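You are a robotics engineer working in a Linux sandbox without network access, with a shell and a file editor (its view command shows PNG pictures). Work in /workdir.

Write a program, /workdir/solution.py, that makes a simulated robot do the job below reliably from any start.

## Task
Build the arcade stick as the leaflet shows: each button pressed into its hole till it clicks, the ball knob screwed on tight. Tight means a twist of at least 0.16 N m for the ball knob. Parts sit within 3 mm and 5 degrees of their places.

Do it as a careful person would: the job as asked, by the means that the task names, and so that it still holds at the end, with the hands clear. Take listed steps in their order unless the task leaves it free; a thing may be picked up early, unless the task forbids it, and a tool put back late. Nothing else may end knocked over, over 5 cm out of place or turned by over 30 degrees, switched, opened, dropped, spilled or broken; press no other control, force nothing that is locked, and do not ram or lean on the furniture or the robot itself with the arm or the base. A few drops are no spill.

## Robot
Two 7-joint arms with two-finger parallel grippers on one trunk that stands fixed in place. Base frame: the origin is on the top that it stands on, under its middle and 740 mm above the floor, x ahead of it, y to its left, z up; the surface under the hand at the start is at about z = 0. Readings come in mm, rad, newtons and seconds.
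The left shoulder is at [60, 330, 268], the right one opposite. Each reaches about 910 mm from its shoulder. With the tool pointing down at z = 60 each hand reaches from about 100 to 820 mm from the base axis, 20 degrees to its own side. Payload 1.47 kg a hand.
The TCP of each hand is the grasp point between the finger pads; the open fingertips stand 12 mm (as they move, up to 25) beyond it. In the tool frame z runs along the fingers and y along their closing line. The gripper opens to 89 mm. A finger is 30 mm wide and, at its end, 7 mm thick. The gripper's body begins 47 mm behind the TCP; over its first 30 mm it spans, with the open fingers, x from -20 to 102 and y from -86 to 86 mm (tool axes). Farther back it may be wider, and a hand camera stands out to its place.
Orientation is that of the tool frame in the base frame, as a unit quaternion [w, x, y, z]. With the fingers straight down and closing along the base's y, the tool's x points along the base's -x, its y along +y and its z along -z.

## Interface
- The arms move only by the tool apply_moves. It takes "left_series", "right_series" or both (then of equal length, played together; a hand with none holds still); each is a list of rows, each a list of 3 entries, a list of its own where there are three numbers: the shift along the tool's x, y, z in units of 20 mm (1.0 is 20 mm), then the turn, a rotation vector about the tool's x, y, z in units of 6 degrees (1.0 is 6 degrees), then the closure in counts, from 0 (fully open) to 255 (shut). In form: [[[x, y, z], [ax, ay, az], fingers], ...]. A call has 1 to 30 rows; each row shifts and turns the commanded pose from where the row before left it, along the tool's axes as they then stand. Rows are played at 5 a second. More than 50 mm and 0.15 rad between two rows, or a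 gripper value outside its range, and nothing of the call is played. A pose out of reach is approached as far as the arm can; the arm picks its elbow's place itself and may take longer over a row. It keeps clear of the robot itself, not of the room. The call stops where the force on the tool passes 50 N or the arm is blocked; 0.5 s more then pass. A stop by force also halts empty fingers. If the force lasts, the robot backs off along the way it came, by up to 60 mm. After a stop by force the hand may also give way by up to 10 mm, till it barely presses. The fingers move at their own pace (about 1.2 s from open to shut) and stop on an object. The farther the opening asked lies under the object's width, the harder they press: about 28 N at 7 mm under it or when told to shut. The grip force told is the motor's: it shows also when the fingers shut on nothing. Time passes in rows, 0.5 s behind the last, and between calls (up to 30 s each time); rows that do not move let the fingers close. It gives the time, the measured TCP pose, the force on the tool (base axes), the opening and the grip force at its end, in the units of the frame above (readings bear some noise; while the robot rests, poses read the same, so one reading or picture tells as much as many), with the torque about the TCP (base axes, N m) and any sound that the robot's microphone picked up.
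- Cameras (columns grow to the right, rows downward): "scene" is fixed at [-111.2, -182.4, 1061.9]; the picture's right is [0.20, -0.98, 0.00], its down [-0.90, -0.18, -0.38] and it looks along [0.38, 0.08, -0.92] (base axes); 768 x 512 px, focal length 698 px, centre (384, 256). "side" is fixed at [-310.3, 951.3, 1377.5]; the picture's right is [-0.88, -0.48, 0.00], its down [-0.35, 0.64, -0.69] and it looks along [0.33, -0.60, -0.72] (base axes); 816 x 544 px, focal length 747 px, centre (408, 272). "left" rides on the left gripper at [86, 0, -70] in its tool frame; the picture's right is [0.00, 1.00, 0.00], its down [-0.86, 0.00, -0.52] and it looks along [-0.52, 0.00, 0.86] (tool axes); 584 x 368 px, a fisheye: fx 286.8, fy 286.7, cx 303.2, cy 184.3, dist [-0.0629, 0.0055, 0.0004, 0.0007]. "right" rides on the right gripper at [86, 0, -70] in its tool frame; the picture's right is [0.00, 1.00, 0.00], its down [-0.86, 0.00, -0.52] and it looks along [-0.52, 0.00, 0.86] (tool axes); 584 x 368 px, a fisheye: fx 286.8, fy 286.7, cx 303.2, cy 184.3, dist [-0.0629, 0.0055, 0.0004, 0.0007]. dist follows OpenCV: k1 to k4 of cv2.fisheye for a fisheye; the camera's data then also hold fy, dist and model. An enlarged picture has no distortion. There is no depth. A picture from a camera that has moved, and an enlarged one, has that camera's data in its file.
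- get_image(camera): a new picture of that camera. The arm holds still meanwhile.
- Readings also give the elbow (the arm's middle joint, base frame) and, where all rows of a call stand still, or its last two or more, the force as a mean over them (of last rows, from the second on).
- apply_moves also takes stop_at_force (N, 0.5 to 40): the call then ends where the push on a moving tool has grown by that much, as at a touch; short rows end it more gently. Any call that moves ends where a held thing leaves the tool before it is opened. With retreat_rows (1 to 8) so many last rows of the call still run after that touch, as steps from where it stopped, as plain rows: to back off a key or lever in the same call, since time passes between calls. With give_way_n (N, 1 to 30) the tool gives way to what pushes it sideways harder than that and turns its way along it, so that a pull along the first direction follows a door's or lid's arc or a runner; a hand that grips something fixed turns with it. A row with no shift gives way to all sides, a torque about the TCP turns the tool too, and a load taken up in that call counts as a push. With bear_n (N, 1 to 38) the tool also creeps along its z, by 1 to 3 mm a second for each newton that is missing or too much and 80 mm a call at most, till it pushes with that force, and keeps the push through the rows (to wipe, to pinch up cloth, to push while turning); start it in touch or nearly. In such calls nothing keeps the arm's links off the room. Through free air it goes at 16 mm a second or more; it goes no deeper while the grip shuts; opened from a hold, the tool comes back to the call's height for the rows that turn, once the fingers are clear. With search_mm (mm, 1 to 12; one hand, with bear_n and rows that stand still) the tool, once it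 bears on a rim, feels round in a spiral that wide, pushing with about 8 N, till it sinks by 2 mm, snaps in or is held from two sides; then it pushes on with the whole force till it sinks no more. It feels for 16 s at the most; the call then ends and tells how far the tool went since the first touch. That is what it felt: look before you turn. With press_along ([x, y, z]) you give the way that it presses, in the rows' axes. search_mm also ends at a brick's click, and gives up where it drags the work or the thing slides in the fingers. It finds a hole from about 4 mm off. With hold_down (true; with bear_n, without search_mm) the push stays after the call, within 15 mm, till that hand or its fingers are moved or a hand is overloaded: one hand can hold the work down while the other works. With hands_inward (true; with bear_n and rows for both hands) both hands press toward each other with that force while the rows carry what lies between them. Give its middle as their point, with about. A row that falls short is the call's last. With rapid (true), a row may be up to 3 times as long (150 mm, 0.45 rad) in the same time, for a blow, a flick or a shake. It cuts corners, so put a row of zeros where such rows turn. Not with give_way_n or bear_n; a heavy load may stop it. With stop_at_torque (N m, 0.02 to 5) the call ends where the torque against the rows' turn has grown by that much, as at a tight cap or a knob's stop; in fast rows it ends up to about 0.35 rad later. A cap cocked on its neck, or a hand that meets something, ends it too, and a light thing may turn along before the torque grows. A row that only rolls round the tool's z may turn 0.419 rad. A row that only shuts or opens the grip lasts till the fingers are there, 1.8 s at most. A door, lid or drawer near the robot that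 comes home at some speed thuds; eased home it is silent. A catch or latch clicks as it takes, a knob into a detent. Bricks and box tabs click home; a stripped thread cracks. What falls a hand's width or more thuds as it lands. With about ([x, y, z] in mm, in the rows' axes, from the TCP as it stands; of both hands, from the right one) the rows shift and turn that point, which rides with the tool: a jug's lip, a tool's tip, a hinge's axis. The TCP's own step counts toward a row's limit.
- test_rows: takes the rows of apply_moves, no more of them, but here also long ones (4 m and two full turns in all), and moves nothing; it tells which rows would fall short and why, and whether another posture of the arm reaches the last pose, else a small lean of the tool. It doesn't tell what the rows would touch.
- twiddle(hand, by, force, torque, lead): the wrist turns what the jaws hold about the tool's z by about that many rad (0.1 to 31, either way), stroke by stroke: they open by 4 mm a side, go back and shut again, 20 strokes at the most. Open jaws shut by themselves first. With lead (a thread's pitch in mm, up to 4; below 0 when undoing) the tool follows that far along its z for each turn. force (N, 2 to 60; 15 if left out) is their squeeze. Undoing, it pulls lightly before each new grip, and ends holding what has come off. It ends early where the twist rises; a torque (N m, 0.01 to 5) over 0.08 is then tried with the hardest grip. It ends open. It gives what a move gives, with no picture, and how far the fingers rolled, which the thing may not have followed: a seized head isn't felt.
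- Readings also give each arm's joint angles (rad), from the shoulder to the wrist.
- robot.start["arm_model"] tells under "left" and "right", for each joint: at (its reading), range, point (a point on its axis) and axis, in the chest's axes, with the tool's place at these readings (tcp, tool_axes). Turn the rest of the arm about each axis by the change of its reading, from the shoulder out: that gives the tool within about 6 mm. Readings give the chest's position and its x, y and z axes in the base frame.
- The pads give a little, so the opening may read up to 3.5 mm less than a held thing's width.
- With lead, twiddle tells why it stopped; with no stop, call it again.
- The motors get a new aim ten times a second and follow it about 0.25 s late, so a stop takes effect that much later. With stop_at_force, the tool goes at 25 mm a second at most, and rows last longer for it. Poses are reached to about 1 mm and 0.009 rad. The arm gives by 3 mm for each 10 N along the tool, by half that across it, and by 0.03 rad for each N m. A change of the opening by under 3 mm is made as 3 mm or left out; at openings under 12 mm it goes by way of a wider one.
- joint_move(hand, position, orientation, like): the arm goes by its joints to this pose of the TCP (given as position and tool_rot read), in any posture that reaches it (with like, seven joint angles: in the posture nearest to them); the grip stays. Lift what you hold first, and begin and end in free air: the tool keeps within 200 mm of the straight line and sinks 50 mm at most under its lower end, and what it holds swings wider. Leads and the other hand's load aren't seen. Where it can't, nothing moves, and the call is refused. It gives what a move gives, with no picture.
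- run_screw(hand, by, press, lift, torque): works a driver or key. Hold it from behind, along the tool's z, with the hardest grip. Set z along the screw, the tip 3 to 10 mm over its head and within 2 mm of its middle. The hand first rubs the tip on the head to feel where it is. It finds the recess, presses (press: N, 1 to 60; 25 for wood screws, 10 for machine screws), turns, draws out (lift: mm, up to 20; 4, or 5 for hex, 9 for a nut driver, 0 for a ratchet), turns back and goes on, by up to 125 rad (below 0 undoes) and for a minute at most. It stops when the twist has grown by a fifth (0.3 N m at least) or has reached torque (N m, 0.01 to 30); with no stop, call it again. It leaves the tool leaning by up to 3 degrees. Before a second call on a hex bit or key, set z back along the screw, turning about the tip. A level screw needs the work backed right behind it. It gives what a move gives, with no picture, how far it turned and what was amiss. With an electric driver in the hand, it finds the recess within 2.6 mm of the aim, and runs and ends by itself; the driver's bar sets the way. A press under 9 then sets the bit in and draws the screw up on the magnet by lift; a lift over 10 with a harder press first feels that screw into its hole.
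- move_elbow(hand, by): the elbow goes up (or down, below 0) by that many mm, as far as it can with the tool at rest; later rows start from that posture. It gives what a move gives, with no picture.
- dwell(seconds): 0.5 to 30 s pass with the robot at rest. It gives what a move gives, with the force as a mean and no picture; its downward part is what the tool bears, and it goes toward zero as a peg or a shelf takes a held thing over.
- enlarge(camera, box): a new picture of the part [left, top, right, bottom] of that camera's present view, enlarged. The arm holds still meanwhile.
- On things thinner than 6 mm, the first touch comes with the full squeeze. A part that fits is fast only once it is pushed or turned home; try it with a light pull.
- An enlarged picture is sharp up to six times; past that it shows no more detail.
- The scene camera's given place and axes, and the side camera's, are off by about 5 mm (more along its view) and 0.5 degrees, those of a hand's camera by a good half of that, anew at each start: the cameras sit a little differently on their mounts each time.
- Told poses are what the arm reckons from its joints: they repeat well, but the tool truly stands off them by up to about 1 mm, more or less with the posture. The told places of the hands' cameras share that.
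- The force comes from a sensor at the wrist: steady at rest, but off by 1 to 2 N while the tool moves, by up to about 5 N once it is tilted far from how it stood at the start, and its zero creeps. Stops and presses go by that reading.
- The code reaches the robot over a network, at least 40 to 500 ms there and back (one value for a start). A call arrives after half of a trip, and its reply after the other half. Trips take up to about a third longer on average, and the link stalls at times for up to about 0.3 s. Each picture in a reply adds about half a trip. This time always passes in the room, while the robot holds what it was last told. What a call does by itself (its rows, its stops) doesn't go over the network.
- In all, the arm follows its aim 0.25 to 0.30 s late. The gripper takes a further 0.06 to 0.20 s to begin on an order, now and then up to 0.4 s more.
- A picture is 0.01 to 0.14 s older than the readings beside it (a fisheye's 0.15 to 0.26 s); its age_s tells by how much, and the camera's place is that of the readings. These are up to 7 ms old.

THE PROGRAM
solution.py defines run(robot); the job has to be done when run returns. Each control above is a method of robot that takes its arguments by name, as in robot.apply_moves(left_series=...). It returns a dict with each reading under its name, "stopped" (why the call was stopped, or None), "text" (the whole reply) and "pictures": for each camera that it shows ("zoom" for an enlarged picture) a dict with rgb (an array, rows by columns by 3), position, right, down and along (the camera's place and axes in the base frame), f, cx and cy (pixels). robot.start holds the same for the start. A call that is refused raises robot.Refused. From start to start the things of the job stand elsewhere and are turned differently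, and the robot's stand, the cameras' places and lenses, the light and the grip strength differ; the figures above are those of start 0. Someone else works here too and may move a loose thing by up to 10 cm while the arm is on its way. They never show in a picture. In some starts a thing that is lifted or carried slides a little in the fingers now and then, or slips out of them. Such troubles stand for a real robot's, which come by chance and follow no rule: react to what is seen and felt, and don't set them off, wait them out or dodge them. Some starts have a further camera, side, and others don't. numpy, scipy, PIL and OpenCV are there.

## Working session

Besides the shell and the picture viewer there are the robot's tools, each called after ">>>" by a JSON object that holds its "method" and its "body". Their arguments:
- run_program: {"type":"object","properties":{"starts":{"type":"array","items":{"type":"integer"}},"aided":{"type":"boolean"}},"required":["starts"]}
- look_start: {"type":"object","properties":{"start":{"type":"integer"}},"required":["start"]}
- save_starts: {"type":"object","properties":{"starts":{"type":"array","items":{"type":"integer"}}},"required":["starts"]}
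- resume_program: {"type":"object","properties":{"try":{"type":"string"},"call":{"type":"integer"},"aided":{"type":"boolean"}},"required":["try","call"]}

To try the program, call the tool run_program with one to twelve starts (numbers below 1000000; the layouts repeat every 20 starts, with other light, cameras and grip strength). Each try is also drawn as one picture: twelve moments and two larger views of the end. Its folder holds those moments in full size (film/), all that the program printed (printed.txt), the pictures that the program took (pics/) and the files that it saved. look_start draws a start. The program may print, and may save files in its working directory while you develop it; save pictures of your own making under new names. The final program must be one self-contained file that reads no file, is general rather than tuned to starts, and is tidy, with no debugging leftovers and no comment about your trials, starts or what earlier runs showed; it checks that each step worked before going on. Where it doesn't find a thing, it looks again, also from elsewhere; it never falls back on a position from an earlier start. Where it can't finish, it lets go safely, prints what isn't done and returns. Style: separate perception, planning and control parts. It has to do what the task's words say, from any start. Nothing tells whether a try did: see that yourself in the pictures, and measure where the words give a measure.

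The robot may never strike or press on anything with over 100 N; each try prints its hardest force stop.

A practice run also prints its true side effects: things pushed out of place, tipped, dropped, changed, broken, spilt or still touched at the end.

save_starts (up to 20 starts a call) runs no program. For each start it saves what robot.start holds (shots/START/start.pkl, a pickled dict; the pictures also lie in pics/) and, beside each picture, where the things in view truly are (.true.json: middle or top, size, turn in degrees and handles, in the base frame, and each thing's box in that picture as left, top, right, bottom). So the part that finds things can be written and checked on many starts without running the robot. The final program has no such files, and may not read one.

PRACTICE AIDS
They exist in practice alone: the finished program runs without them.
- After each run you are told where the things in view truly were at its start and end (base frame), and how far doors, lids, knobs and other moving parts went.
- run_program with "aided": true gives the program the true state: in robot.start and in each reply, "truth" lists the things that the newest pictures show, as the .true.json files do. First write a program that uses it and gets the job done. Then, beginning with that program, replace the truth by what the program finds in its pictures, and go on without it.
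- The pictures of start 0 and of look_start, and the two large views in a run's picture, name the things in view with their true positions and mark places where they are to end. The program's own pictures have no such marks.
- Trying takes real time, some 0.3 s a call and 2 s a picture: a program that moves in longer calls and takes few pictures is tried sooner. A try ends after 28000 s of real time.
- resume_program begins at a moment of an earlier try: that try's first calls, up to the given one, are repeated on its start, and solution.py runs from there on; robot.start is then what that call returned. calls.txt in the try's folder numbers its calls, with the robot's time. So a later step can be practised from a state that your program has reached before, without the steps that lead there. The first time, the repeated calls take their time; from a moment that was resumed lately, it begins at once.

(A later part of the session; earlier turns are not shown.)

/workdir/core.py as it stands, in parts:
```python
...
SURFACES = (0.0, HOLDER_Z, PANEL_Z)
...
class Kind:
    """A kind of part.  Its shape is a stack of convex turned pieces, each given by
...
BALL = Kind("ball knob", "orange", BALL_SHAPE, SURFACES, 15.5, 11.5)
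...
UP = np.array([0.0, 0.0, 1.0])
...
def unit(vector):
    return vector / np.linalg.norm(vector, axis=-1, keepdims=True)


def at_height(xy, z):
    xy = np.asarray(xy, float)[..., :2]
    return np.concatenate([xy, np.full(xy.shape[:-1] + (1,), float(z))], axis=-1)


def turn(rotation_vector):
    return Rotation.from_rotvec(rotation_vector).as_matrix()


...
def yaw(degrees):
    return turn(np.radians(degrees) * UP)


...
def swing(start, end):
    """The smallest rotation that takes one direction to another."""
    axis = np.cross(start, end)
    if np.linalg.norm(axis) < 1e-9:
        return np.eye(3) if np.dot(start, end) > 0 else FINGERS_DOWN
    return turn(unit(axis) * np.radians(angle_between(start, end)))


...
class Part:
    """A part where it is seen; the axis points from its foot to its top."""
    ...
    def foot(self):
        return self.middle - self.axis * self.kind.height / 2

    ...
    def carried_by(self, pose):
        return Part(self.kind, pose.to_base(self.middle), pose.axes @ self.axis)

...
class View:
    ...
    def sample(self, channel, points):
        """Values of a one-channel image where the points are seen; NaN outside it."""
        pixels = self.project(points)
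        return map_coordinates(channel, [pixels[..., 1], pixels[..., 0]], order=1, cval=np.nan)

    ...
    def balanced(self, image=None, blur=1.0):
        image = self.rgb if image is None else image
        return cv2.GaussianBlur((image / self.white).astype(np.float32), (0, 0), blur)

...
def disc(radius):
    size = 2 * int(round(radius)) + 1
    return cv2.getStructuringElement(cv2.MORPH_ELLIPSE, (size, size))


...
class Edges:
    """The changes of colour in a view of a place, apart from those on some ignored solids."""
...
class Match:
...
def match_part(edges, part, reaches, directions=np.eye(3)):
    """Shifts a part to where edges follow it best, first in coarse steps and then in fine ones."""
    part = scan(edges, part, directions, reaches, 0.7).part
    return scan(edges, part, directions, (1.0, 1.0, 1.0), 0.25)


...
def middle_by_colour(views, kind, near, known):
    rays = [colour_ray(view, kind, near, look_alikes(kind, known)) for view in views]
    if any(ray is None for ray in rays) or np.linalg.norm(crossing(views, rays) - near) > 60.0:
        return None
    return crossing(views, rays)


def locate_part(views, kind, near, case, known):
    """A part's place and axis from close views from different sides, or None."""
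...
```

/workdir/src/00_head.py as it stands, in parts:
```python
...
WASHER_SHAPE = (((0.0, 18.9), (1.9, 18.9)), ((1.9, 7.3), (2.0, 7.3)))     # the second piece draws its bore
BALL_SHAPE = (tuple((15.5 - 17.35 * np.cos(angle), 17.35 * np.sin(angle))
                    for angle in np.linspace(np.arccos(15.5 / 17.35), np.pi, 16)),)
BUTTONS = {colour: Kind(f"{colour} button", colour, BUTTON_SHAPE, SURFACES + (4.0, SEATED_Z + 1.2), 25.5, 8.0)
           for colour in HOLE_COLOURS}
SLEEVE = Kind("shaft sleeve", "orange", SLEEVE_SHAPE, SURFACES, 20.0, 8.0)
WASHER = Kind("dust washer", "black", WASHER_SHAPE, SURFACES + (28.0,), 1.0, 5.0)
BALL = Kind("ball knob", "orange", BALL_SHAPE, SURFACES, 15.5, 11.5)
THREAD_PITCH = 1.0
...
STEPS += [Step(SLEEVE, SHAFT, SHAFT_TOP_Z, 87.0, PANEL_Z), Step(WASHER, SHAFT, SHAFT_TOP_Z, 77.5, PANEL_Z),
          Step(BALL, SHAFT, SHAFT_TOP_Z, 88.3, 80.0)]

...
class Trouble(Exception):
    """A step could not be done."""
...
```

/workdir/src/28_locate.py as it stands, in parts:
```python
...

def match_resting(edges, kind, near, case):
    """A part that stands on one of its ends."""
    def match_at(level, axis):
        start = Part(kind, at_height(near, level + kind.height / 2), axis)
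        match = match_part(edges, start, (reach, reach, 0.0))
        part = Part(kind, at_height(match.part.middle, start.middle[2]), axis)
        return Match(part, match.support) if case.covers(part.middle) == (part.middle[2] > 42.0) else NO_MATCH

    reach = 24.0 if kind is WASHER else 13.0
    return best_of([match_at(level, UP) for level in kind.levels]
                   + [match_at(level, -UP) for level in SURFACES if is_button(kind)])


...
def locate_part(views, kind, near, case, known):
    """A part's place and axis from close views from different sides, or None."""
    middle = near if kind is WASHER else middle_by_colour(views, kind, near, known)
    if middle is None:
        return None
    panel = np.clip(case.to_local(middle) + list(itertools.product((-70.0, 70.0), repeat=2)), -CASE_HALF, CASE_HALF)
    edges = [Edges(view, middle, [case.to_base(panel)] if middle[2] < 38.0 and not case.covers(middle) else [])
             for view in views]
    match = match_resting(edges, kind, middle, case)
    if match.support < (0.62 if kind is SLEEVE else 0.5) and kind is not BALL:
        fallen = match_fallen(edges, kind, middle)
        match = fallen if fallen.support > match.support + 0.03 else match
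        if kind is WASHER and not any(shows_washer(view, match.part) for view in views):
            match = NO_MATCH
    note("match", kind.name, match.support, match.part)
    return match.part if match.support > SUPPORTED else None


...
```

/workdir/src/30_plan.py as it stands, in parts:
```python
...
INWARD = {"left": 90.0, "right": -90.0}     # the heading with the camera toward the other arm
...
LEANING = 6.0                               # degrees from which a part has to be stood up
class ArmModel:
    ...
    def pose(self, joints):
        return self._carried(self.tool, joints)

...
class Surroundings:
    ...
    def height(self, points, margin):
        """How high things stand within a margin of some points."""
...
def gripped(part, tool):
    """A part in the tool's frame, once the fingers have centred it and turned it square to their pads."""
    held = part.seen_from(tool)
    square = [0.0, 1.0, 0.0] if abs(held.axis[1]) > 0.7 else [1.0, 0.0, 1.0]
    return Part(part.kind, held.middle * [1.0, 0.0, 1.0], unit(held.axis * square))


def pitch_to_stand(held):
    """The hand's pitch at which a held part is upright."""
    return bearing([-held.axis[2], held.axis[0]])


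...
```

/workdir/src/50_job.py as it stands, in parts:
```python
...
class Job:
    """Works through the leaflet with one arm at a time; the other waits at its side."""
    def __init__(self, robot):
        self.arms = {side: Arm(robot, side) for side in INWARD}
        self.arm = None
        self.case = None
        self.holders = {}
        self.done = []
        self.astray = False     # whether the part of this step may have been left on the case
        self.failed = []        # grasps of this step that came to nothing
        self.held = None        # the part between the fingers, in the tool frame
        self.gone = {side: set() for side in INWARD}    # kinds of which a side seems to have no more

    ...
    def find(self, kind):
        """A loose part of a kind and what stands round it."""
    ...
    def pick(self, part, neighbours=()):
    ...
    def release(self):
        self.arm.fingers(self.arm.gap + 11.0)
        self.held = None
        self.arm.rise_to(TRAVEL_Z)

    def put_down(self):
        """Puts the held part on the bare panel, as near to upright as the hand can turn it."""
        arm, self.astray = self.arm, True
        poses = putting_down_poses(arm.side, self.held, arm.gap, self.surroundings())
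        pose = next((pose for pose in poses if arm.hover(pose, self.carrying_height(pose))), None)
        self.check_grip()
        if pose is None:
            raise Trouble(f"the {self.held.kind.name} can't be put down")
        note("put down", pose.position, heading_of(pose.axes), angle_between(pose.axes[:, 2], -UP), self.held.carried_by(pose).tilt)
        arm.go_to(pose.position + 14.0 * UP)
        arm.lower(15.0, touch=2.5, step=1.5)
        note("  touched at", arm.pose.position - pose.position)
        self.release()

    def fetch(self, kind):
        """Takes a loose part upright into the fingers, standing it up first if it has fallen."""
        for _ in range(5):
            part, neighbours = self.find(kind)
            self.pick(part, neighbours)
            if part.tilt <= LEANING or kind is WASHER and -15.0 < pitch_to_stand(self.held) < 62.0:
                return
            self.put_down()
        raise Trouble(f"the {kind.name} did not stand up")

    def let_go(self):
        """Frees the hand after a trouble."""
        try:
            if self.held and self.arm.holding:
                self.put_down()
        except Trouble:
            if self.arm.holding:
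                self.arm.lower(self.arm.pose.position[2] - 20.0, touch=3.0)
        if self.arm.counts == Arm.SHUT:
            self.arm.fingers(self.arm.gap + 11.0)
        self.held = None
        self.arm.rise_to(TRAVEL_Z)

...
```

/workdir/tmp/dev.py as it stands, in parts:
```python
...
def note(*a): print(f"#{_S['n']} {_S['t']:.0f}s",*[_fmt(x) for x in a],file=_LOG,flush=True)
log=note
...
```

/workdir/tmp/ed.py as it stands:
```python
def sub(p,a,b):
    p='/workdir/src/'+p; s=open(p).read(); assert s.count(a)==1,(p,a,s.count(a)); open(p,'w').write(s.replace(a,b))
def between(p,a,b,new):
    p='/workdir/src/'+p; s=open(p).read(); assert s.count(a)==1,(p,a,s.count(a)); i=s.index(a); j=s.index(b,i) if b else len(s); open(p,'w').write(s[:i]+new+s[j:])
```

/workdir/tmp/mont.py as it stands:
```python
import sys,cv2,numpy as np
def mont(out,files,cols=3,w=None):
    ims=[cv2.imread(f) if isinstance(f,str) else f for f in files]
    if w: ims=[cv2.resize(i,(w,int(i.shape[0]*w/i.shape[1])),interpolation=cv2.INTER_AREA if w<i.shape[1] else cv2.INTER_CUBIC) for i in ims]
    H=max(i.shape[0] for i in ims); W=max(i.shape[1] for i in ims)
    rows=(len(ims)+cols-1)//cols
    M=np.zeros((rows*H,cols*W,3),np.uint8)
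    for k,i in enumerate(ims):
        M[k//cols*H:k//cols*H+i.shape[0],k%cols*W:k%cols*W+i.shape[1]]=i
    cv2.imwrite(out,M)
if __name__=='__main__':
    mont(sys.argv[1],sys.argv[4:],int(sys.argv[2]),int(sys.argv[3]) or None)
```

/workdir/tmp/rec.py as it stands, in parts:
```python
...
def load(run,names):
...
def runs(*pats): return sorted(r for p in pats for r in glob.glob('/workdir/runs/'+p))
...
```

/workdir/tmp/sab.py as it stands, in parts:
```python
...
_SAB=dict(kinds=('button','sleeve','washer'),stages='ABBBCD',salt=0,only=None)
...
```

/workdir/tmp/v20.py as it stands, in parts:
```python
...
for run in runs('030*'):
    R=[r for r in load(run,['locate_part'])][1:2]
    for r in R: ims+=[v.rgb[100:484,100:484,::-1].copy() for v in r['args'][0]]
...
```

View /workdir/tmp/m1.png

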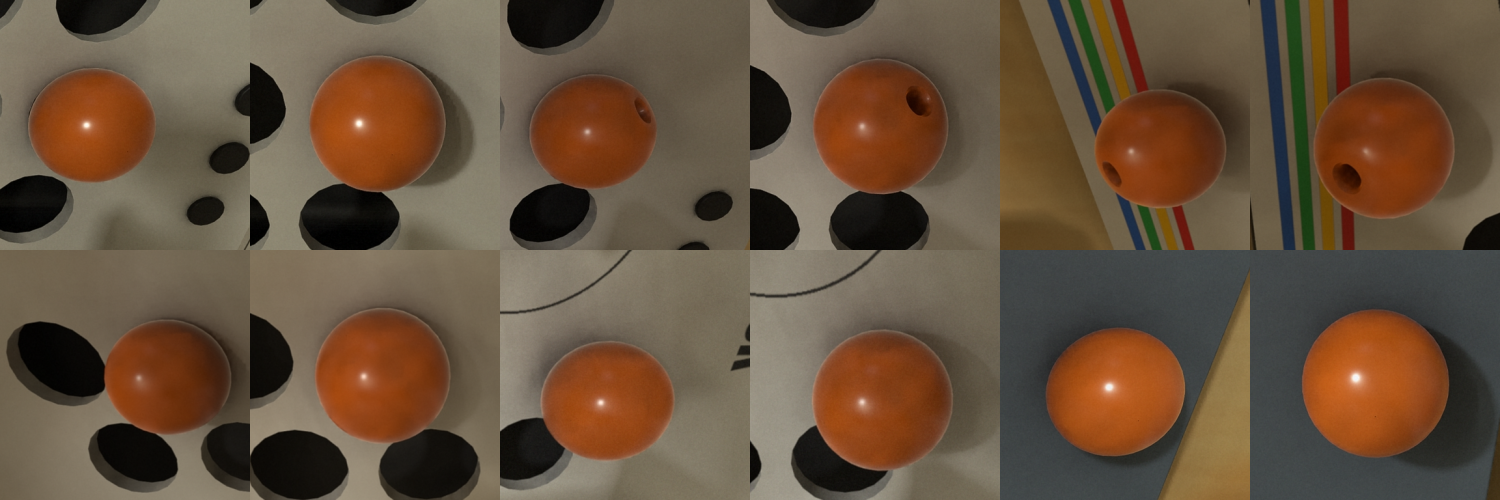

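```bash
cd /workdir; for r in runs/02[0148]*; do grep -A3 "grasp" $r/log.txt >/dev/null; tac $r/log.txt | grep -m1 lowered; done | cut -c1-80 | awk '{print $4}' | tr '\n' ' '; cat > tmp/v21.py <<'E'
from rec import *
def ball(R,c): return Kind('b','orange',(tuple((c-R*np.cos(a),R*np.sin(a)) for a in np.linspace(np.arccos(c/R),np.pi,16)),),SURFACES,c,11.5)
for R in (17.,17.35,17.7):
  out=[]
  for run in runs('030*','024*'):
    for r in [r for r in load(run,['locate_part']) if r['args'][1] is BALL][:2]:
        views,k,near,case,known=r['args']; m=middle_by_colour(views,k,near,known); K=ball(R,R-.45)
        e=[Edges(v,m) for v in views]; q=match_part(e,Part(K,m,unit(np.array([.03,0,1]))),(3.,3.,6.)); out.append((round(q.part.foot[2]+R-.45,1),round(q.support,2),round(m[2])))
  print(R,str(out).replace('np.float64',''))
E
python3 tmp/v21.py
```

```text
[0.75,0.62,86.2] [0.33,-0.1,86.8] [0.39,0.32,86.1] [0.11,0.34,86.0] [0.44,0.54,85.4] [-0.23,0.11,85.9] [0.17,0.76,86.4] [0.28,-0.02,86.3] [-0.33,0.75,86.2] [-0.11,-0.05,86.3] [-0.02,0.56,86.2] [0.25,0.15,86.1] [0.17,0.12,86.1] [0.45,0.14,86.0] [0.29,0.49,86.6] [0.53,0.3,85.9] [-0.71,-0.33,83.5] [0.11,-0.7,85.34] [0.22,0.73,86.93] [0.34,0.36,82.9] 17.0 [((37.4), 0.67, 36), ((37.6), 0.7, 37), ((37.7), 0.72, 37), ((37.0), 0.67, 37), ((60.9), 0.73, 63), ((37.3), 0.69, 37), ((60.6), 0.71, 62), ((37.5), 0.69, 37), ((69.3), 0.71, 71), ((37.4), 0.69, 37), ((60.6), 0.7, 62), ((37.8), 0.69, 38), ((69.2), 0.71, 71), ((37.4), 0.69, 36), ((38.0), 0.69, 37)]
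17.35 [((36.0), 0.76, 36), ((36.5), 0.79, 37), ((36.8), 0.8, 37), ((36.1), 0.78, 37), ((59.8), 0.72, 63), ((36.2), 0.77, 37), ((59.5), 0.69, 62), ((36.1), 0.78, 37), ((69.3), 0.72, 71), ((36.5), 0.78, 37), ((59.2), 0.7, 62), ((36.1), 0.76, 38), ((68.0), 0.69, 71), ((36.0), 0.79, 36), ((36.3), 0.79, 37)]
17.7 [((35.5), 0.77, 36), ((35.2), 0.76, 37), ((35.5), 0.77, 37), ((34.9), 0.8, 37), ((58.4), 0.66, 63), ((35.2), 0.79, 37), ((58.2), 0.63, 62), ((35.1), 0.79, 37), ((68.8), 0.69, 71), ((35.3), 0.79, 37), ((59.5), 0.67, 62), ((35.6), 0.71, 38), ((67.6), 0.66, 71), ((35.5), 0.81, 36), ((35.8), 0.81, 37)]
```

```bash
cd /workdir/tmp; python3 - <<'E'
from ed import *
between('00_head.py','BALL_SHAPE =','BUTTONS =','''BALL_SHAPE = (tuple((16.8 - 17.2 * np.cos(angle), 17.2 * np.sin(angle))
                    for angle in np.linspace(np.arccos(16.8 / 17.2), np.pi, 17)),)
''')
sub('00_head.py','SURFACES, 15.5, 11.5)','SURFACES, 16.8, 11.5)')
sub('00_head.py','SHAFT_TOP_Z, 88.3, 80.0)','SHAFT_TOP_Z, 87.7, 80.0)')
sub('28_locate.py','''def match_resting(''','''def find_bore(view, middle):
    """The darkest spot of the bore's size on the side of the ball that a view shows: how dark it is, and its direction."""
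    degrees = np.moveaxis(np.mgrid[-78:79, -78:79], 0, -1)
    directions = turn(np.radians(at_height(degrees, 0.0)).reshape(-1, 3)) @ UP @ swing(UP, view.origin - middle).T
    light = view.sample(np.log(view.balanced()[..., 0] + 4.0), middle + BALL.radius * directions)
    dark = cv2.morphologyEx(np.nan_to_num(light, nan=6.0).reshape(degrees.shape[:2]), cv2.MORPH_BLACKHAT, disc(18.0))
    dark = cv2.filter2D(dark, -1, disc(12.0) / disc(12.0).sum()) * (np.linalg.norm(degrees, axis=-1) < 60.0)
    return float(dark.max()), directions[dark.argmax()]


def match_ball(edges, middle, resting):
    """The ball at any height.  Its axis is up unless the bore is seen."""
    free = match_part(edges, Part(BALL, middle, -UP), (4.0, 4.0, 6.0))
    match = free if free.support > resting.support + 0.05 else resting
    bores = [find_bore(seen.view, match.part.middle) for seen in edges]
    note("bores", bores)
    toward_bore = [direction for darkness, direction in bores if darkness > 0.25]
    return Match(Part(BALL, match.part.middle, -unit(np.mean(toward_bore, axis=0)) if toward_bore else UP), match.support)


def match_resting(''')
sub('28_locate.py','''    if match.support < (0.62 if kind is SLEEVE else 0.5) and kind is not BALL:''','''    if kind is BALL:
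        match = match_ball(edges, middle, match)
    elif match.support < (0.62 if kind is SLEEVE else 0.5):''')
sub('30_plan.py','''    return Part(part.kind, held.middle * [1.0, 0.0, 1.0], unit(held.axis * square))''','''    return Part(part.kind, held.middle * [1.0, 0.0, 1.0], held.axis if part.kind is BALL else unit(held.axis * square))''')
sub('50_job.py','''        self.gone = {''','''        self.ball = None        # the ball where it last rested with its axis known
        self.gone = {''')
between('50_job.py','    def fetch(self','    def let_go','''    def recall_axis(self, ball):
        """The ball with its axis, as its bore shows or as it was left; None if that is not known.
        Before any trouble it stands on its peg."""
        if ball.tilt > 0.0 or not self.astray:
            return ball
        if self.ball and np.linalg.norm(self.ball.middle - ball.middle) < 4.0:
            return Part(BALL, ball.middle, self.ball.axis)
        return None

    def fetch(self, kind):
        """Takes a loose part upright into the fingers, standing it up first if it has fallen.
        A ball that hides its bore is rolled over till the bore is seen."""
        for count in range(8):
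            part, neighbours = self.find(kind)
            if kind is BALL:
                self.ball = self.recall_axis(part)
                part = self.ball or Part(BALL, part.middle, yaw(40.0 * (count % 3 - 1) - INWARD[self.arm.side])[:, 0])
            self.pick(part, neighbours)
            if part.tilt <= LEANING or kind is WASHER and -15.0 < pitch_to_stand(self.held) < 62.0:
                return
            put = self.put_down()
            self.ball = self.ball and put
        raise Trouble(f"the {kind.name} did not stand up")

''')
sub('50_job.py','''        note("  touched at", arm.pose.position - pose.position)
        self.release()
''','''        note("  touched at", arm.pose.position - pose.position)
        part = self.held.carried_by(arm.pose)
        self.release()
        return part
''')
sub('50_job.py','''as near to upright as the hand can turn it."""''','''as near to upright as the hand can turn it, and returns it."""''')
E
cd ..; cat > tmp/s1.py <<'E'
_SAB.update(only=('ball',),kinds=('ball',),stages='B')
ATTEMPTS=3
_aim2=Job.aim_at
_pick=Job.pick
def _pk2(job,part,*a):
    job.arm.robot.get_image(camera=job.arm.side); note('PICK',part,round(part.tilt),'true',[(t[1],t[2]) for t in _S['truth']['T'] if 'knob' in t[0]]); _pick(job,part,*a)
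Job.pick=_pk2
E
./build.sh tmp/dev.py tmp/sab.py tmp/s1.py; KIND=ball python3 tmp/v11.py '030*' '024*' '020*' | cut -c1-170 | head -30
```

```text
030_start0 82 ball knob [ 311. -166.   64.] true [312.0, -166.0, 61.0] 12 err [ 0.3 -0.3 -1.5] tilt 0 s 0.73 ok True t 0.4
030_start0 97 ball knob [ 311. -166.   64.] true [312.0, -166.0, 61.0] 12 err [ 0.3 -0.3 -1.2] tilt 0 s 0.71 ok True t 0.4
030_start0 106 ball knob [ 311. -167.   64.] true [312.0, -166.0, 61.0] 12 err [ 0.3 -0.3 -1.5] tilt 0 s 0.71 ok True t 0.4
030_start0 117 ball knob [ 311. -165.   64.] true [312.0, -166.0, 61.0] 12 err [-0.8 -0.8 -0.5] tilt 0 s 0.67 ok True t 0.4
030_start0 132 ball knob [ 309. -159.   64.] true [312.0, -166.0, 61.0] 12 err [-0.7 -0.7 -0.7] tilt 0 s 0.68 ok True t 0.4
030_start1 83 ball knob [310.  24.  64.] true [311.0, 23.0, 60.0] 117 err [-0.1  0.6  0.2] tilt 121 s 0.71 ok True t 0.4
030_start1 98 ball knob [310.  22.  64.] true [311.0, 23.0, 60.0] 117 err [-0.4  0.5  0.1] tilt 121 s 0.71 ok True t 0.4
030_start1 104 ball knob [ 308. -295.   26.] true [311.0, 23.0, 60.0] 117 err [0. 0. 0.] tilt -1 s 0.00 ok False t 0.0
030_start1 113 ball knob [311.  22.  64.] true [311.0, 23.0, 60.0] 117 err [-0.3  0.3 -0.4] tilt 121 s 0.72 ok True t 0.4
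030_start1 124 ball knob [311.  23.  64.] true [311.0, 23.0, 60.0] 117 err [-0.2 -0.3 -0.2] tilt 0 s 0.69 ok True t 0.4
030_start1 139 ball knob [311.  25.  64.] true [311.0, 23.0, 60.0] 117 err [-0.1 -0.5 -0. ] tilt 0 s 0.69 ok True t 0.4
030_start2 83 ball knob [217.  59.  64.] true [219.0, 57.0, 69.0] 147 err [-0.8  0.7  0. ] tilt 151 s 0.70 ok True t 0.4
030_start4 83 ball knob [295.  60.  64.] true [297.0, 60.0, 60.0] 72 err [-1.2  0.7  0.2] tilt 0 s 0.71 ok True t 0.4
030_start4 98 ball knob [295.  60.  64.] true [297.0, 60.0, 60.0] 72 err [-1.3  0.6  0. ] tilt 0 s 0.72 ok True t 0.4
030_start4 112 ball knob [297.  61.  64.] true [297.0, 60.0, 60.0] 72 err [ 0.1  0.3 -0. ] tilt 0 s 0.69 ok True t 0.4
030_start4 127 ball knob [297.  61.  64.] true [297.0, 60.0, 60.0] 72 err [-0.   0.8  0.1] tilt 0 s 0.68 ok True t 0.4
030_start6 83 ball knob [307.  42.  64.] true [308.0, 41.0, 69.0] 52 err [-0.  -0.9  0. ] tilt 0 s 0.72 ok True t 0.4
ball knob20 13 mean [-0.3   0.35  0.    0.75  0.38] sd [0.58 0.46 0.   0.01 0.01] min score 0.73
```

```bash
cd /workdir/tmp; python3 - <<'E'
from ed import *
sub('50_job.py','''        self.ball = None        # the ball where it last rested with its axis known
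''','''        self.first_ball = None  # the ball as it was first seen, on its peg
''')
between('50_job.py','    def recall_axis','    def let_go','''    def with_axis(self, ball, left):
        """The ball with its axis, as its bore shows or as it was left there; None if that is not known."""
        self.first_ball = self.first_ball or ball
        if ball.tilt > 0.0:
            return ball
        return next((Part(BALL, ball.middle, rest.axis) for rest in (self.first_ball, left)
                     if rest and np.linalg.norm(rest.middle - ball.middle) < 4.0), None)

    def fetch(self, kind):
        """Takes a loose part upright into the fingers, standing it up first if it has fallen.
        A ball that hides its bore is rolled over till the bore is seen."""
        left = None
        for count in range(8):
            seen, neighbours = self.find(kind)
            known = self.with_axis(seen, left) if kind is BALL else seen
            part = known or Part(kind, seen.middle, yaw(40.0 * (count % 3 - 1) - INWARD[self.arm.side])[:, 0])
            self.pick(part, neighbours)
            if part.tilt <= LEANING or kind is WASHER and -15.0 < pitch_to_stand(self.held) < 62.0:
                return
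            put = self.put_down()
            left = put if known else None
        raise Trouble(f"the {kind.name} did not stand up")

''')
E
cd ..; ./build.sh tmp/dev.py tmp/sab.py tmp/s1.py; cat > tmp/v21.py <<'E'
from rec import *
import core
out=[]
core.note=lambda *a: a[0]=='bores' and out.append([round(b[0],2) for b in a[1]])
for run in runs('030*','024*','021*'):
    case=None
    for r in load(run,['locate_part','spot_parts']):
        a=r['args']
        if r['f']=='spot_parts': case=a[2]; continue
        if a[1] is BALL: locate_part(a[0],a[1],a[2],case,a[-1])
print(out)
E
python3 tmp/v21.py
```

```text
[[0.03, 0.03], [0.03, 0.03], [0.03, 0.03], [0.03, 0.04], [0.02, 0.03], [0.04, 0.03], [0.02, 0.02], [0.04, 0.04], [0.03, 0.03], [0.03, 0.03], [0.04, 0.03], [0.03, 0.03], [0.03, 0.04], [0.03, 0.03], [0.04, 0.12], [0.05, 0.12], [0.05, 0.11], [0.12, 0.11], [0.13, 0.11], [0.03, 0.03], [0.24, 0.58], [0.21, 0.58], [0.22, 0.59], [0.11, 0.11], [0.12, 0.09], [0.03, 0.03], [0.4, 0.62], [0.03, 0.02], [0.13, 0.07], [0.12, 0.06], [0.19, 0.14], [0.16, 0.1], [0.03, 0.04], [0.07, 0.07], [0.03, 0.03], [0.03, 0.03]]
```

>>> {"method": "run_program", "body": {"starts": [1,2,4,6], "aided": true}}

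```text
start 1: the program ran to its end; ended at 827 s after 581 calls; force stops 0; side effects: none; picture: runs/031_start1/film.png
truly, at the start (base frame, mm): shaft sleeve middle [337.0, 346.0, 33.0], turned -90.0 degrees; dust washer middle [337.0, 282.0, 29.0], turned -90.0 degrees; green arcade button middle [215.0, 341.0, 20.0], turned -90.0 degrees; red arcade button middle [215.0, 279.0, 20.0], turned -90.0 degrees; yellow arcade button middle [281.0, 401.0, 16.0], turned 130.0 degrees; blue arcade button middle [273.0, 279.0, 20.0], turned -90.0 degrees; yellow arcade button middle [213.0, -147.0, 20.0], turned -94.0 degrees; blue arcade button middle [208.0, -209.0, 20.0], turned -94.0 degrees; red arcade button middle [309.0, -296.0, 16.0], turned -23.0 degrees; green arcade button middle [238.0, -302.0, 16.0], turned 27.0 degrees; ball knob middle [332.0, -187.0, 37.0], turned -94.0 degrees; arcade stick leaflet middle [577.0, -193.0, 133.0], turned -84.0 degrees; ball holder middle [272.0, -183.0, 14.0], turned -94.0 degrees; arcade stick case middle [282.0, 60.0, 45.0], turned -90.0 degrees; teal t-shirt middle [530.0, 184.0, 46.0], its own corners (two of the hem, then the upper outer ends) [[629.0, 141.0, 2.0], [597.0, 160.0, 2.0], [627.0, 223.0, 31.0], [626.0, 210.0, 4.0]], the middle of its top edge [472.0, 205.0, 79.0], 13% lying open; sleeve holder middle [277.0, 310.0, 16.0], turned -90.0 degrees
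truly, at the end (base frame, mm): shaft sleeve middle [337.0, 346.0, 33.0], turned -90.0 degrees; dust washer middle [337.0, 282.0, 29.0], turned -90.0 degrees; green arcade button middle [215.0, 341.0, 20.0], turned -90.0 degrees; red arcade button middle [215.0, 279.0, 20.0], turned -90.0 degrees; yellow arcade button middle [281.0, 401.0, 16.0], turned 130.0 degrees; blue arcade button middle [273.0, 279.0, 20.0], turned -90.0 degrees; yellow arcade button middle [213.0, -148.0, 20.0], turned -94.0 degrees; blue arcade button middle [208.0, -209.0, 20.0], turned -94.0 degrees; red arcade button middle [309.0, -296.0, 16.0], turned -23.0 degrees; green arcade button middle [238.0, -302.0, 16.0], turned 27.0 degrees; ball knob middle [339.0, 166.0, 69.0], turned -130.0 degrees; sleeve holder middle [277.0, 310.0, 16.0], turned -90.0 degrees; blue jack plug middle [217.0, -523.0, 7.0], turned 94.0 degrees; blue lead middle [344.0, -545.0, 3.0]; green jack plug middle [217.0, 548.0, 7.0], turned -101.0 degrees; green lead middle [344.0, 570.0, 3.0]
gave up ball knob the ball knob did not stand up
Stopped: the ball knob did not stand up
Not done: red button, yellow button, yellow button, green button, green button, blue button, blue button, shaft sleeve, dust washer, ball knob

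start 2: the program ran to its end; ended at 967 s after 587 calls; force stops 0; side effects: none; picture: runs/031_start2/film.png
truly, at the start (base frame, mm): shaft sleeve middle [338.0, 281.0, 33.0], turned -90.0 degrees; dust washer middle [338.0, 217.0, 29.0], turned -90.0 degrees; green arcade button middle [216.0, 276.0, 20.0], turned -90.0 degrees; red arcade button middle [216.0, 214.0, 20.0], turned -90.0 degrees; yellow arcade button middle [267.0, 354.0, 16.0], turned 114.0 degrees; blue arcade button middle [275.0, 276.0, 20.0], turned 142.0 degrees; yellow arcade button middle [215.0, -209.0, 20.0], turned -90.0 degrees; blue arcade button middle [215.0, -271.0, 20.0], turned -90.0 degrees; red arcade button middle [273.0, -209.0, 20.0], turned -90.0 degrees; green arcade button middle [254.0, -360.0, 16.0], turned -58.0 degrees; ball knob middle [337.0, -240.0, 37.0], turned -90.0 degrees; arcade stick leaflet middle [527.0, -292.0, 133.0], turned -97.0 degrees; arcade stick case middle [282.0, 10.0, 45.0], turned -90.0 degrees; ball holder middle [277.0, -240.0, 14.0], turned -90.0 degrees; teal t-shirt middle [530.0, 134.0, 46.0], its own corners (two of the hem, then the upper outer ends) [[629.0, 91.0, 2.0], [597.0, 110.0, 2.0], [627.0, 173.0, 31.0], [626.0, 160.0, 4.0]], the middle of its top edge [472.0, 155.0, 79.0], 13% lying open; sleeve holder middle [278.0, 245.0, 16.0], turned -90.0 degrees
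truly, at the end (base frame, mm): shaft sleeve middle [338.0, 281.0, 33.0], turned -90.0 degrees; dust washer middle [338.0, 217.0, 29.0], turned -90.0 degrees; green arcade button middle [216.0, 276.0, 20.0], turned -90.0 degrees; red arcade button middle [216.0, 214.0, 20.0], turned -90.0 degrees; yellow arcade button middle [267.0, 354.0, 16.0], turned 114.0 degrees; blue arcade button middle [275.0, 276.0, 20.0], turned 142.0 degrees; yellow arcade button middle [215.0, -209.0, 20.0], turned -90.0 degrees; blue arcade button middle [215.0, -271.0, 20.0], turned -90.0 degrees; red arcade button middle [273.0, -209.0, 20.0], turned -90.0 degrees; green arcade button middle [254.0, -360.0, 16.0], turned -58.0 degrees; ball knob middle [350.0, 138.0, 69.0], turned -139.0 degrees; green jack plug middle [217.0, 498.0, 7.0], turned -101.0 degrees; green lead middle [344.0, 520.0, 3.0]; arcade stick leaflet middle [527.0, -292.0, 133.0], turned -97.0 degrees; sleeve holder middle [278.0, 245.0, 16.0], turned -90.0 degrees; ball holder middle [277.0, -240.0, 14.0], turned -90.0 degrees
gave up ball knob the ball knob did not stand up
Stopped: the ball knob did not stand up
Not done: red button, yellow button, yellow button, green button, green button, blue button, blue button, shaft sleeve, dust washer, ball knob

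start 4: the program ran to its end; ended at 900 s after 584 calls; force stops 0; side effects: none; picture: runs/031_start4/film.png
truly, at the start (base frame, mm): shaft sleeve middle [337.0, 346.0, 33.0], turned -90.0 degrees; dust washer middle [337.0, 282.0, 29.0], turned -90.0 degrees; green arcade button middle [215.0, 341.0, 20.0], turned -90.0 degrees; red arcade button middle [215.0, 279.0, 20.0], turned -90.0 degrees; yellow arcade button middle [271.0, 399.0, 16.0], turned -88.0 degrees; blue arcade button middle [274.0, 341.0, 20.0], turned 87.0 degrees; yellow arcade button middle [215.0, -159.0, 20.0], turned -90.0 degrees; blue arcade button middle [246.0, -310.0, 16.0], turned 23.0 degrees; red arcade button middle [273.0, -159.0, 20.0], turned -90.0 degrees; green arcade button middle [273.0, -221.0, 20.0], turned -90.0 degrees; ball knob middle [337.0, -190.0, 37.0], turned -90.0 degrees; arcade stick leaflet middle [520.0, -185.0, 133.0], turned -89.0 degrees; sleeve holder middle [277.0, 310.0, 16.0], turned -90.0 degrees; arcade stick case middle [282.0, 60.0, 45.0], turned -90.0 degrees; teal t-shirt middle [530.0, 184.0, 46.0], its own corners (two of the hem, then the upper outer ends) [[629.0, 141.0, 2.0], [597.0, 160.0, 2.0], [627.0, 223.0, 31.0], [626.0, 210.0, 4.0]], the middle of its top edge [472.0, 205.0, 79.0], 13% lying open; ball holder middle [277.0, -190.0, 14.0], turned -90.0 degrees
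truly, at the end (base frame, mm): shaft sleeve middle [337.0, 346.0, 33.0], turned -90.0 degrees; dust washer middle [337.0, 282.0, 29.0], turned -90.0 degrees; green arcade button middle [215.0, 341.0, 20.0], turned -90.0 degrees; red arcade button middle [215.0, 279.0, 20.0], turned -90.0 degrees; yellow arcade button middle [271.0, 399.0, 16.0], turned -88.0 degrees; blue arcade button middle [274.0, 341.0, 20.0], turned 87.0 degrees; yellow arcade button middle [215.0, -159.0, 20.0], turned -90.0 degrees; blue arcade button middle [246.0, -310.0, 16.0], turned 23.0 degrees; red arcade button middle [273.0, -159.0, 20.0], turned -90.0 degrees; green arcade button middle [273.0, -221.0, 20.0], turned -90.0 degrees; ball knob middle [338.0, 149.0, 69.0], turned 163.0 degrees; sleeve holder middle [277.0, 310.0, 16.0], turned -90.0 degrees; blue jack plug middle [217.0, -523.0, 7.0], turned 94.0 degrees; blue lead middle [344.0, -545.0, 3.0]; green jack plug middle [217.0, 548.0, 7.0], turned -101.0 degrees; green lead middle [344.0, 570.0, 3.0]
gave up ball knob the ball knob did not stand up
Stopped: the ball knob did not stand up
Not done: red button, yellow button, yellow button, green button, green button, blue button, blue button, shaft sleeve, dust washer, ball knob

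start 6: the program ran to its end; ended at 1054 s after 593 calls; force stops 0; side effects: none; picture: runs/031_start6/film.png
truly, at the start (base frame, mm): shaft sleeve middle [337.0, 296.0, 33.0], turned -90.0 degrees; dust washer middle [337.0, 232.0, 29.0], turned -90.0 degrees; green arcade button middle [215.0, 291.0, 20.0], turned -90.0 degrees; red arcade button middle [215.0, 229.0, 20.0], turned -90.0 degrees; yellow arcade button middle [273.0, 291.0, 20.0], turned -90.0 degrees; blue arcade button middle [273.0, 229.0, 20.0], turned -90.0 degrees; yellow arcade button middle [236.0, -352.0, 16.0], turned -131.0 degrees; blue arcade button middle [316.0, -351.0, 16.0], turned 153.0 degrees; red arcade button middle [273.0, -209.0, 20.0], turned -90.0 degrees; green arcade button middle [273.0, -271.0, 20.0], turned -90.0 degrees; ball knob middle [337.0, -240.0, 37.0], turned -90.0 degrees; arcade stick leaflet middle [547.0, -220.0, 133.0], turned -87.0 degrees; ball holder middle [277.0, -240.0, 14.0], turned -90.0 degrees; teal t-shirt middle [530.0, 134.0, 46.0], its own corners (two of the hem, then the upper outer ends) [[629.0, 91.0, 2.0], [597.0, 110.0, 2.0], [627.0, 173.0, 31.0], [626.0, 160.0, 4.0]], the middle of its top edge [472.0, 155.0, 79.0], 13% lying open; arcade stick case middle [282.0, 10.0, 45.0], turned -90.0 degrees; sleeve holder middle [277.0, 260.0, 16.0], turned -90.0 degrees
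truly, at the end (base frame, mm): shaft sleeve middle [337.0, 296.0, 33.0], turned -90.0 degrees; dust washer middle [337.0, 232.0, 29.0], turned -90.0 degrees; green arcade button middle [215.0, 291.0, 20.0], turned -90.0 degrees; red arcade button middle [215.0, 229.0, 20.0], turned -90.0 degrees; yellow arcade button middle [273.0, 291.0, 20.0], turned -90.0 degrees; blue arcade button middle [273.0, 229.0, 20.0], turned -90.0 degrees; yellow arcade button middle [236.0, -352.0, 16.0], turned -131.0 degrees; blue arcade button middle [316.0, -351.0, 16.0], turned 153.0 degrees; red arcade button middle [273.0, -209.0, 20.0], turned -90.0 degrees; green arcade button middle [273.0, -271.0, 20.0], turned -90.0 degrees; ball knob middle [343.0, 123.0, 69.0], turned -35.0 degrees; green jack plug middle [217.0, 498.0, 7.0], turned -101.0 degrees; green lead middle [344.0, 520.0, 3.0]; sleeve holder middle [277.0, 260.0, 16.0], turned -90.0 degrees; ball holder middle [277.0, -240.0, 14.0], turned -90.0 degrees; blue jack plug middle [217.0, -573.0, 7.0], turned 94.0 degrees
gave up ball knob the ball knob did not stand up
Stopped: the ball knob did not stand up
Not done: red button, yellow button, yellow button, green button, green button, blue button, blue button, shaft sleeve, dust washer, ball knob
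```

```bash
cd /workdir; for r in runs/031*; do echo == $r; grep -h "SABOT\|PICK\|TROUBLE\|Error\|DONE\|put down\|FELT\|lowered\|STOP\|LEAN\|REFU" $r/log.txt | cut -c1-150 | head -32; done
```

```text
== runs/031_start1
#53 63s PICK ball knob@[331.86,-186.43,20.0]ax[0.0,0.0,1.0] 0 true (((332.0,-187.0,37.0),0))
#67 87s SABOTAGE ball knob B 0.4 10 tcp [29.18,-114.43] now (([27.57,-141.13],70.0,34))
#67 87s TROUBLE the ball knob slipped out
#88 110s PICK ball knob@[297.09,-92.85,69.0]ax[0.64,0.77,0.0] 90 true (((309.0,-81.0,70.0),34))
#101 130s put down [343.35,160.07,72.71] -90.0 75.0 5.14
#117 151s PICK ball knob@[345.08,192.16,74.33]ax[-0.38,-0.87,-0.31] 108 true (((339.0,176.0,69.0),98))
#135 184s put down [343.35,159.48,72.71] -90.0 75.0 13.48
#151 204s PICK ball knob@[350.67,159.1,69.0]ax[-0.64,0.77,0.0] 90 true (((340.0,172.0,69.0),0))
#168 229s put down [343.35,160.15,72.73] -90.0 75.0 5.04
#184 249s PICK ball knob@[333.75,162.31,69.0]ax[0.64,0.77,0.0] 90 true (((345.0,174.0,69.0),82))
#197 270s put down [343.35,159.75,72.73] -90.0 75.0 14.95
#213 291s PICK ball knob@[337.93,175.58,83.29]ax[0.47,-0.27,-0.84] 147 true (((347.0,170.0,69.0),147))
#225 309s   REFUSED joint_move it found no way there; nothing moved
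#228 312s put down [336.82,172.14,80.33] -0.0 30.0 117.16
#244 334s PICK ball knob@[327.34,175.15,77.54]ax[0.86,-0.07,-0.5] 120 true (((343.0,173.0,69.0),114))
#259 359s put down [343.35,165.82,80.38] 90.0 30.0 90.17
#275 383s PICK ball knob@[343.15,155.51,69.03]ax[-0.0,1.0,-0.0] 90 true (((344.0,173.0,69.0),82))
#288 404s put down [343.35,159.89,72.73] -90.0 75.0 5.04
#304 425s PICK ball knob@[345.01,157.43,69.0]ax[0.0,1.0,0.0] 90 true (((345.0,174.0,69.0),0))
#317 445s put down [343.35,160.12,73.07] -90.0 75.0 4.94
#322 452s TROUBLE the ball knob did not stand up
#342 475s PICK ball knob@[332.29,161.8,69.0]ax[0.64,0.77,0.0] 90 true (((343.0,174.0,69.0),82))
#355 496s put down [343.35,160.48,72.73] -90.0 75.0 5.25
#371 516s PICK ball knob@[339.02,160.08,83.63]ax[0.44,0.25,-0.86] 149 true (((347.0,164.0,69.0),147))
#380 532s   REFUSED joint_move it found no way there; nothing moved
#383 536s put down [336.93,172.14,80.33] -0.0 30.0 119.3
#399 558s PICK ball knob@[327.05,182.03,76.73]ax[0.88,-0.14,-0.45] 117 true (((343.0,179.0,69.0),113))
#414 584s put down [343.35,165.98,80.38] 90.0 30.0 86.83
#430 607s PICK ball knob@[327.37,160.54,69.0]ax[0.64,0.77,0.0] 90 true (((339.0,173.0,69.0),82))
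#447 634s put down [343.35,160.65,72.71] -90.0 75.0 4.99
#463 655s PICK ball knob@[344.79,153.79,69.0]ax[0.0,1.0,0.0] 90 true (((345.0,170.0,70.0),34))
#480 681s put down [343.35,159.65,72.71] -90.0 75.0 4.86
== runs/031_start2
#53 75s PICK ball knob@[336.34,-238.93,20.0]ax[0.0,0.0,1.0] 0 true (((337.0,-240.0,37.0),0))
#69 104s SABOTAGE ball knob B 0.67 0 tcp [18.71,-22.85] now (([29.59,-37.26],61.0,36))
#69 104s TROUBLE the ball knob slipped out
#90 133s PICK ball knob@[300.01,-40.21,59.08]ax[0.64,0.77,0.0] 90 true (((311.0,-27.0,61.0),36))
#107 164s put down [343.19,101.6,73.63] -90.0 75.0 5.1
#123 188s PICK ball knob@[344.19,108.11,84.01]ax[-0.42,-0.21,-0.88] 152 true (((337.0,104.0,69.0),147))
#136 212s put down [343.19,111.68,77.58] -90.0 57.5 84.41
#152 237s PICK ball knob@[343.57,153.79,85.98]ax[0.03,-0.04,-1.0] 177 true (((345.0,152.0,69.0),180))
#166 262s put down [343.19,110.7,72.95] -90.0 75.0 95.57
#182 285s PICK ball knob@[334.98,141.48,85.42]ax[0.18,0.19,-0.97] 165 true (((339.0,144.0,69.0),164))
#199 314s put down [343.19,111.23,74.33] -90.0 70.0 85.06
#215 338s PICK ball knob@[343.2,104.87,67.58]ax[0.0,1.0,0.08] 85 true (((344.0,122.0,69.0),82))
#228 361s put down [343.19,110.08,72.74] -90.0 75.0 0.1
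#244 386s PICK ball knob@[357.06,110.18,69.0]ax[-0.64,0.77,0.0] 90 true (((347.0,122.0,69.0),0))
#257 410s put down [343.19,109.44,72.72] -90.0 75.0 5.15
#273 435s PICK ball knob@[336.2,141.85,69.92]ax[0.09,-0.99,-0.05] 93 true (((338.0,124.0,69.0),82))
#290 470s put down [343.19,110.14,72.72] -90.0 75.0 7.87
#306 494s PICK ball knob@[339.96,106.39,69.0]ax[0.0,1.0,0.0] 90 true (((341.0,122.0,69.0),0))
#323 523s put down [343.19,110.36,72.71] -90.0 75.0 5.03
#328 531s TROUBLE the ball knob did not stand up
#348 560s PICK ball knob@[341.43,141.77,69.41]ax[0.03,-1.0,-0.02] 91 true (((343.0,124.0,69.0),82))
#365 596s put down [343.19,110.18,72.89] -90.0 75.0 6.5
#381 619s PICK ball knob@[339.83,107.77,69.0]ax[0.0,1.0,0.0] 90 true (((341.0,124.0,69.0),0))
#398 649s put down [343.19,109.19,73.11] -90.0 75.0 4.86
#414 673s PICK ball knob@[341.28,141.63,69.96]ax[0.09,-0.99,-0.06] 93 true (((344.0,123.0,69.0),82))
#431 708s put down [343.19,109.89,73.18] -90.0 75.0 8.17
#447 734s PICK ball knob@[327.65,112.39,69.0]ax[0.64,0.77,0.0] 90 true (((340.0,124.0,69.0),0))
#464 764s put down [343.19,110.66,72.72] -90.0 75.0 4.85
#480 788s PICK ball knob@[362.4,109.11,69.0]ax[0.0,1.0,0.0] 90 true (((363.0,125.0,69.0),82))
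#493 812s put down [343.19,110.21,72.72] -90.0 75.0 5.02
#509 835s PICK ball knob@[338.78,125.9,85.25]ax[0.19,-0.22,-0.96] 163 true (((343.0,121.0,69.0),163))
#522 861s put down [343.19,110.57,72.72] -90.0 75.0 88.07
== runs/031_start4
#53 75s PICK ball knob@[336.27,-188.75,20.0]ax[0.0,0.0,1.0] 0 true (((337.0,-190.0,37.0),0))
#71 106s SABOTAGE ball knob B 0.58 20 tcp [23.28,-53.39] now (([30.19,-37.89],60.0,159))
#71 106s TROUBLE the ball knob slipped out
#92 131s PICK ball knob@[307.44,19.57,76.32]ax[0.14,0.23,-0.96] 164 true (((311.0,23.0,60.0),159))
#105 154s put down [342.72,153.5,75.57] -90.0 70.0 83.96
#121 177s PICK ball knob@[341.24,157.57,67.24]ax[-0.0,0.99,0.1] 84 true (((342.0,174.0,69.0),82))
#138 205s put down [342.72,160.64,72.72] -90.0 75.0 1.18
#154 227s PICK ball knob@[354.83,160.52,69.0]ax[-0.64,0.77,0.0] 90 true (((345.0,172.0,69.0),0))
#171 254s put down [342.72,160.72,72.71] -90.0 75.0 5.15
#187 276s PICK ball knob@[328.43,163.27,69.0]ax[0.64,0.77,0.0] 90 true (((340.0,174.0,69.0),82))
#200 298s put down [342.72,161.14,72.73] -90.0 75.0 4.99
#216 320s PICK ball knob@[336.69,175.78,83.39]ax[0.49,-0.22,-0.85] 148 true (((347.0,171.0,69.0),147))
#228 341s   REFUSED joint_move it found no way there; nothing moved
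#231 344s put down [336.95,172.91,80.35] -0.0 30.0 117.83
#247 367s PICK ball knob@[326.32,180.3,77.62]ax[0.85,-0.13,-0.51] 120 true (((343.0,176.0,69.0),114))
#262 394s put down [342.72,166.19,80.35] 90.0 30.0 90.45
#278 420s PICK ball knob@[342.33,156.84,69.16]ax[0.0,1.0,-0.01] 91 true (((343.0,173.0,69.0),82))
#295 447s put down [342.72,160.08,72.83] -90.0 75.0 5.82
#311 469s PICK ball knob@[339.9,157.31,69.0]ax[0.0,1.0,0.0] 90 true (((341.0,173.0,69.0),0))
#324 491s put down [342.72,161.05,72.73] -90.0 75.0 4.86
#329 499s TROUBLE the ball knob did not stand up
#349 524s PICK ball knob@[331.57,162.19,69.0]ax[0.64,0.77,0.0] 90 true (((344.0,173.0,69.0),82))
#365 551s put down [342.72,160.79,72.73] -90.0 75.0 5.2
#381 574s PICK ball knob@[327.43,175.42,80.51]ax[0.72,-0.17,-0.68] 133 true (((341.0,171.0,69.0),129))
#392 595s put down [342.72,166.85,80.32] 90.0 30.0 102.76
#408 620s PICK ball knob@[343.66,157.21,72.78]ax[-0.0,0.97,-0.22] 103 true (((345.0,173.0,69.0),98))
#422 644s put down [342.72,160.3,73.08] -90.0 75.0 17.94
#438 667s PICK ball knob@[329.19,157.2,69.0]ax[0.64,0.77,0.0] 90 true (((341.0,169.0,69.0),0))
#452 691s put down [342.72,160.29,72.99] -90.0 75.0 5.01
#468 713s PICK ball knob@[350.64,159.2,69.0]ax[0.0,1.0,0.0] 90 true (((352.0,174.0,69.0),82))
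#485 741s put down [342.72,160.55,72.73] -90.0 75.0 4.95
#501 763s PICK ball knob@[345.25,179.55,85.38]ax[-0.07,-0.26,-0.96] 164 true (((345.0,174.0,69.0),164))
== runs/031_start6
#53 84s PICK ball knob@[335.77,-239.5,20.0]ax[0.0,0.0,1.0] 0 true (((337.0,-240.0,37.0),0))
#70 117s SABOTAGE ball knob B 0.23 10 tcp [41.03,-170.55] now (([43.64,-166.56],17.0,113))
#70 117s TROUBLE the ball knob slipped out
#94 156s PICK ball knob@[325.24,-174.02,22.21]ax[-0.07,0.95,-0.31] 108 true (((325.0,-157.0,17.0),113))
#109 187s put down [342.78,111.88,86.04] -90.0 32.5 85.35
#125 215s PICK ball knob@[345.92,109.45,69.0]ax[0.0,1.0,0.0] 90 true (((346.0,127.0,69.0),98))
#141 246s put down [342.78,108.82,72.73] -90.0 75.0 4.94
#157 271s PICK ball knob@[352.21,114.65,69.0]ax[-0.64,0.77,0.0] 90 true (((341.0,128.0,69.0),52))
#173 300s put down [342.78,108.42,72.72] -90.0 75.0 5.19
#189 325s PICK ball knob@[334.75,108.8,69.0]ax[0.64,0.77,0.0] 90 true (((346.0,122.0,70.0),34))
#202 352s put down [342.78,109.86,72.72] -90.0 75.0 14.79
#218 378s PICK ball knob@[334.53,112.66,83.49]ax[0.4,-0.34,-0.85] 148 true (((342.0,107.0,69.0),147))
#235 414s put down [342.78,109.89,73.54] -90.0 72.5 85.96
#251 441s PICK ball knob@[353.36,107.71,69.0]ax[-0.64,0.77,0.0] 90 true (((343.0,122.0,69.0),82))
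#268 473s put down [342.78,109.05,72.75] -90.0 75.0 5.04
#284 498s PICK ball knob@[330.21,108.87,69.0]ax[0.64,0.77,0.0] 90 true (((342.0,122.0,70.0),34))
#301 530s put down [342.78,108.92,72.72] -90.0 75.0 4.78
#317 557s PICK ball knob@[340.07,109.65,69.0]ax[0.0,1.0,0.0] 90 true (((341.0,127.0,69.0),52))
#334 589s put down [342.78,109.55,72.72] -90.0 75.0 5.11
#339 598s TROUBLE the ball knob did not stand up
#359 629s PICK ball knob@[337.84,133.54,80.39]ax[0.36,-0.65,-0.67] 132 true (((345.0,122.0,69.0),129))
#374 662s put down [342.78,113.99,80.25] -90.0 37.5 84.63
#390 689s PICK ball knob@[342.15,106.66,67.34]ax[0.0,1.0,0.1] 84 true (((343.0,124.0,69.0),82))
#407 721s put down [342.78,109.46,72.73] -90.0 75.0 0.73
#423 747s PICK ball knob@[354.33,110.34,69.0]ax[-0.64,0.77,0.0] 90 true (((344.0,123.0,69.0),0))
#436 772s put down [342.78,108.93,72.72] -90.0 75.0 4.84
#452 800s PICK ball knob@[323.08,111.96,69.0]ax[0.64,0.77,0.0] 90 true (((334.0,125.0,69.0),82))
#465 827s put down [342.78,109.43,72.73] -90.0 75.0 4.74
#481 852s PICK ball knob@[327.88,123.54,80.61]ax[0.71,-0.15,-0.68] 133 true (((341.0,121.0,69.0),130))
#496 882s put down [342.78,115.91,80.35] 90.0 30.0 103.1
#512 910s PICK ball knob@[343.59,106.35,72.85]ax[0.0,0.97,-0.23] 103 true (((344.0,123.0,69.0),98))
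#524 932s put down [342.78,120.14,81.13] -90.0 7.5 85.61
```

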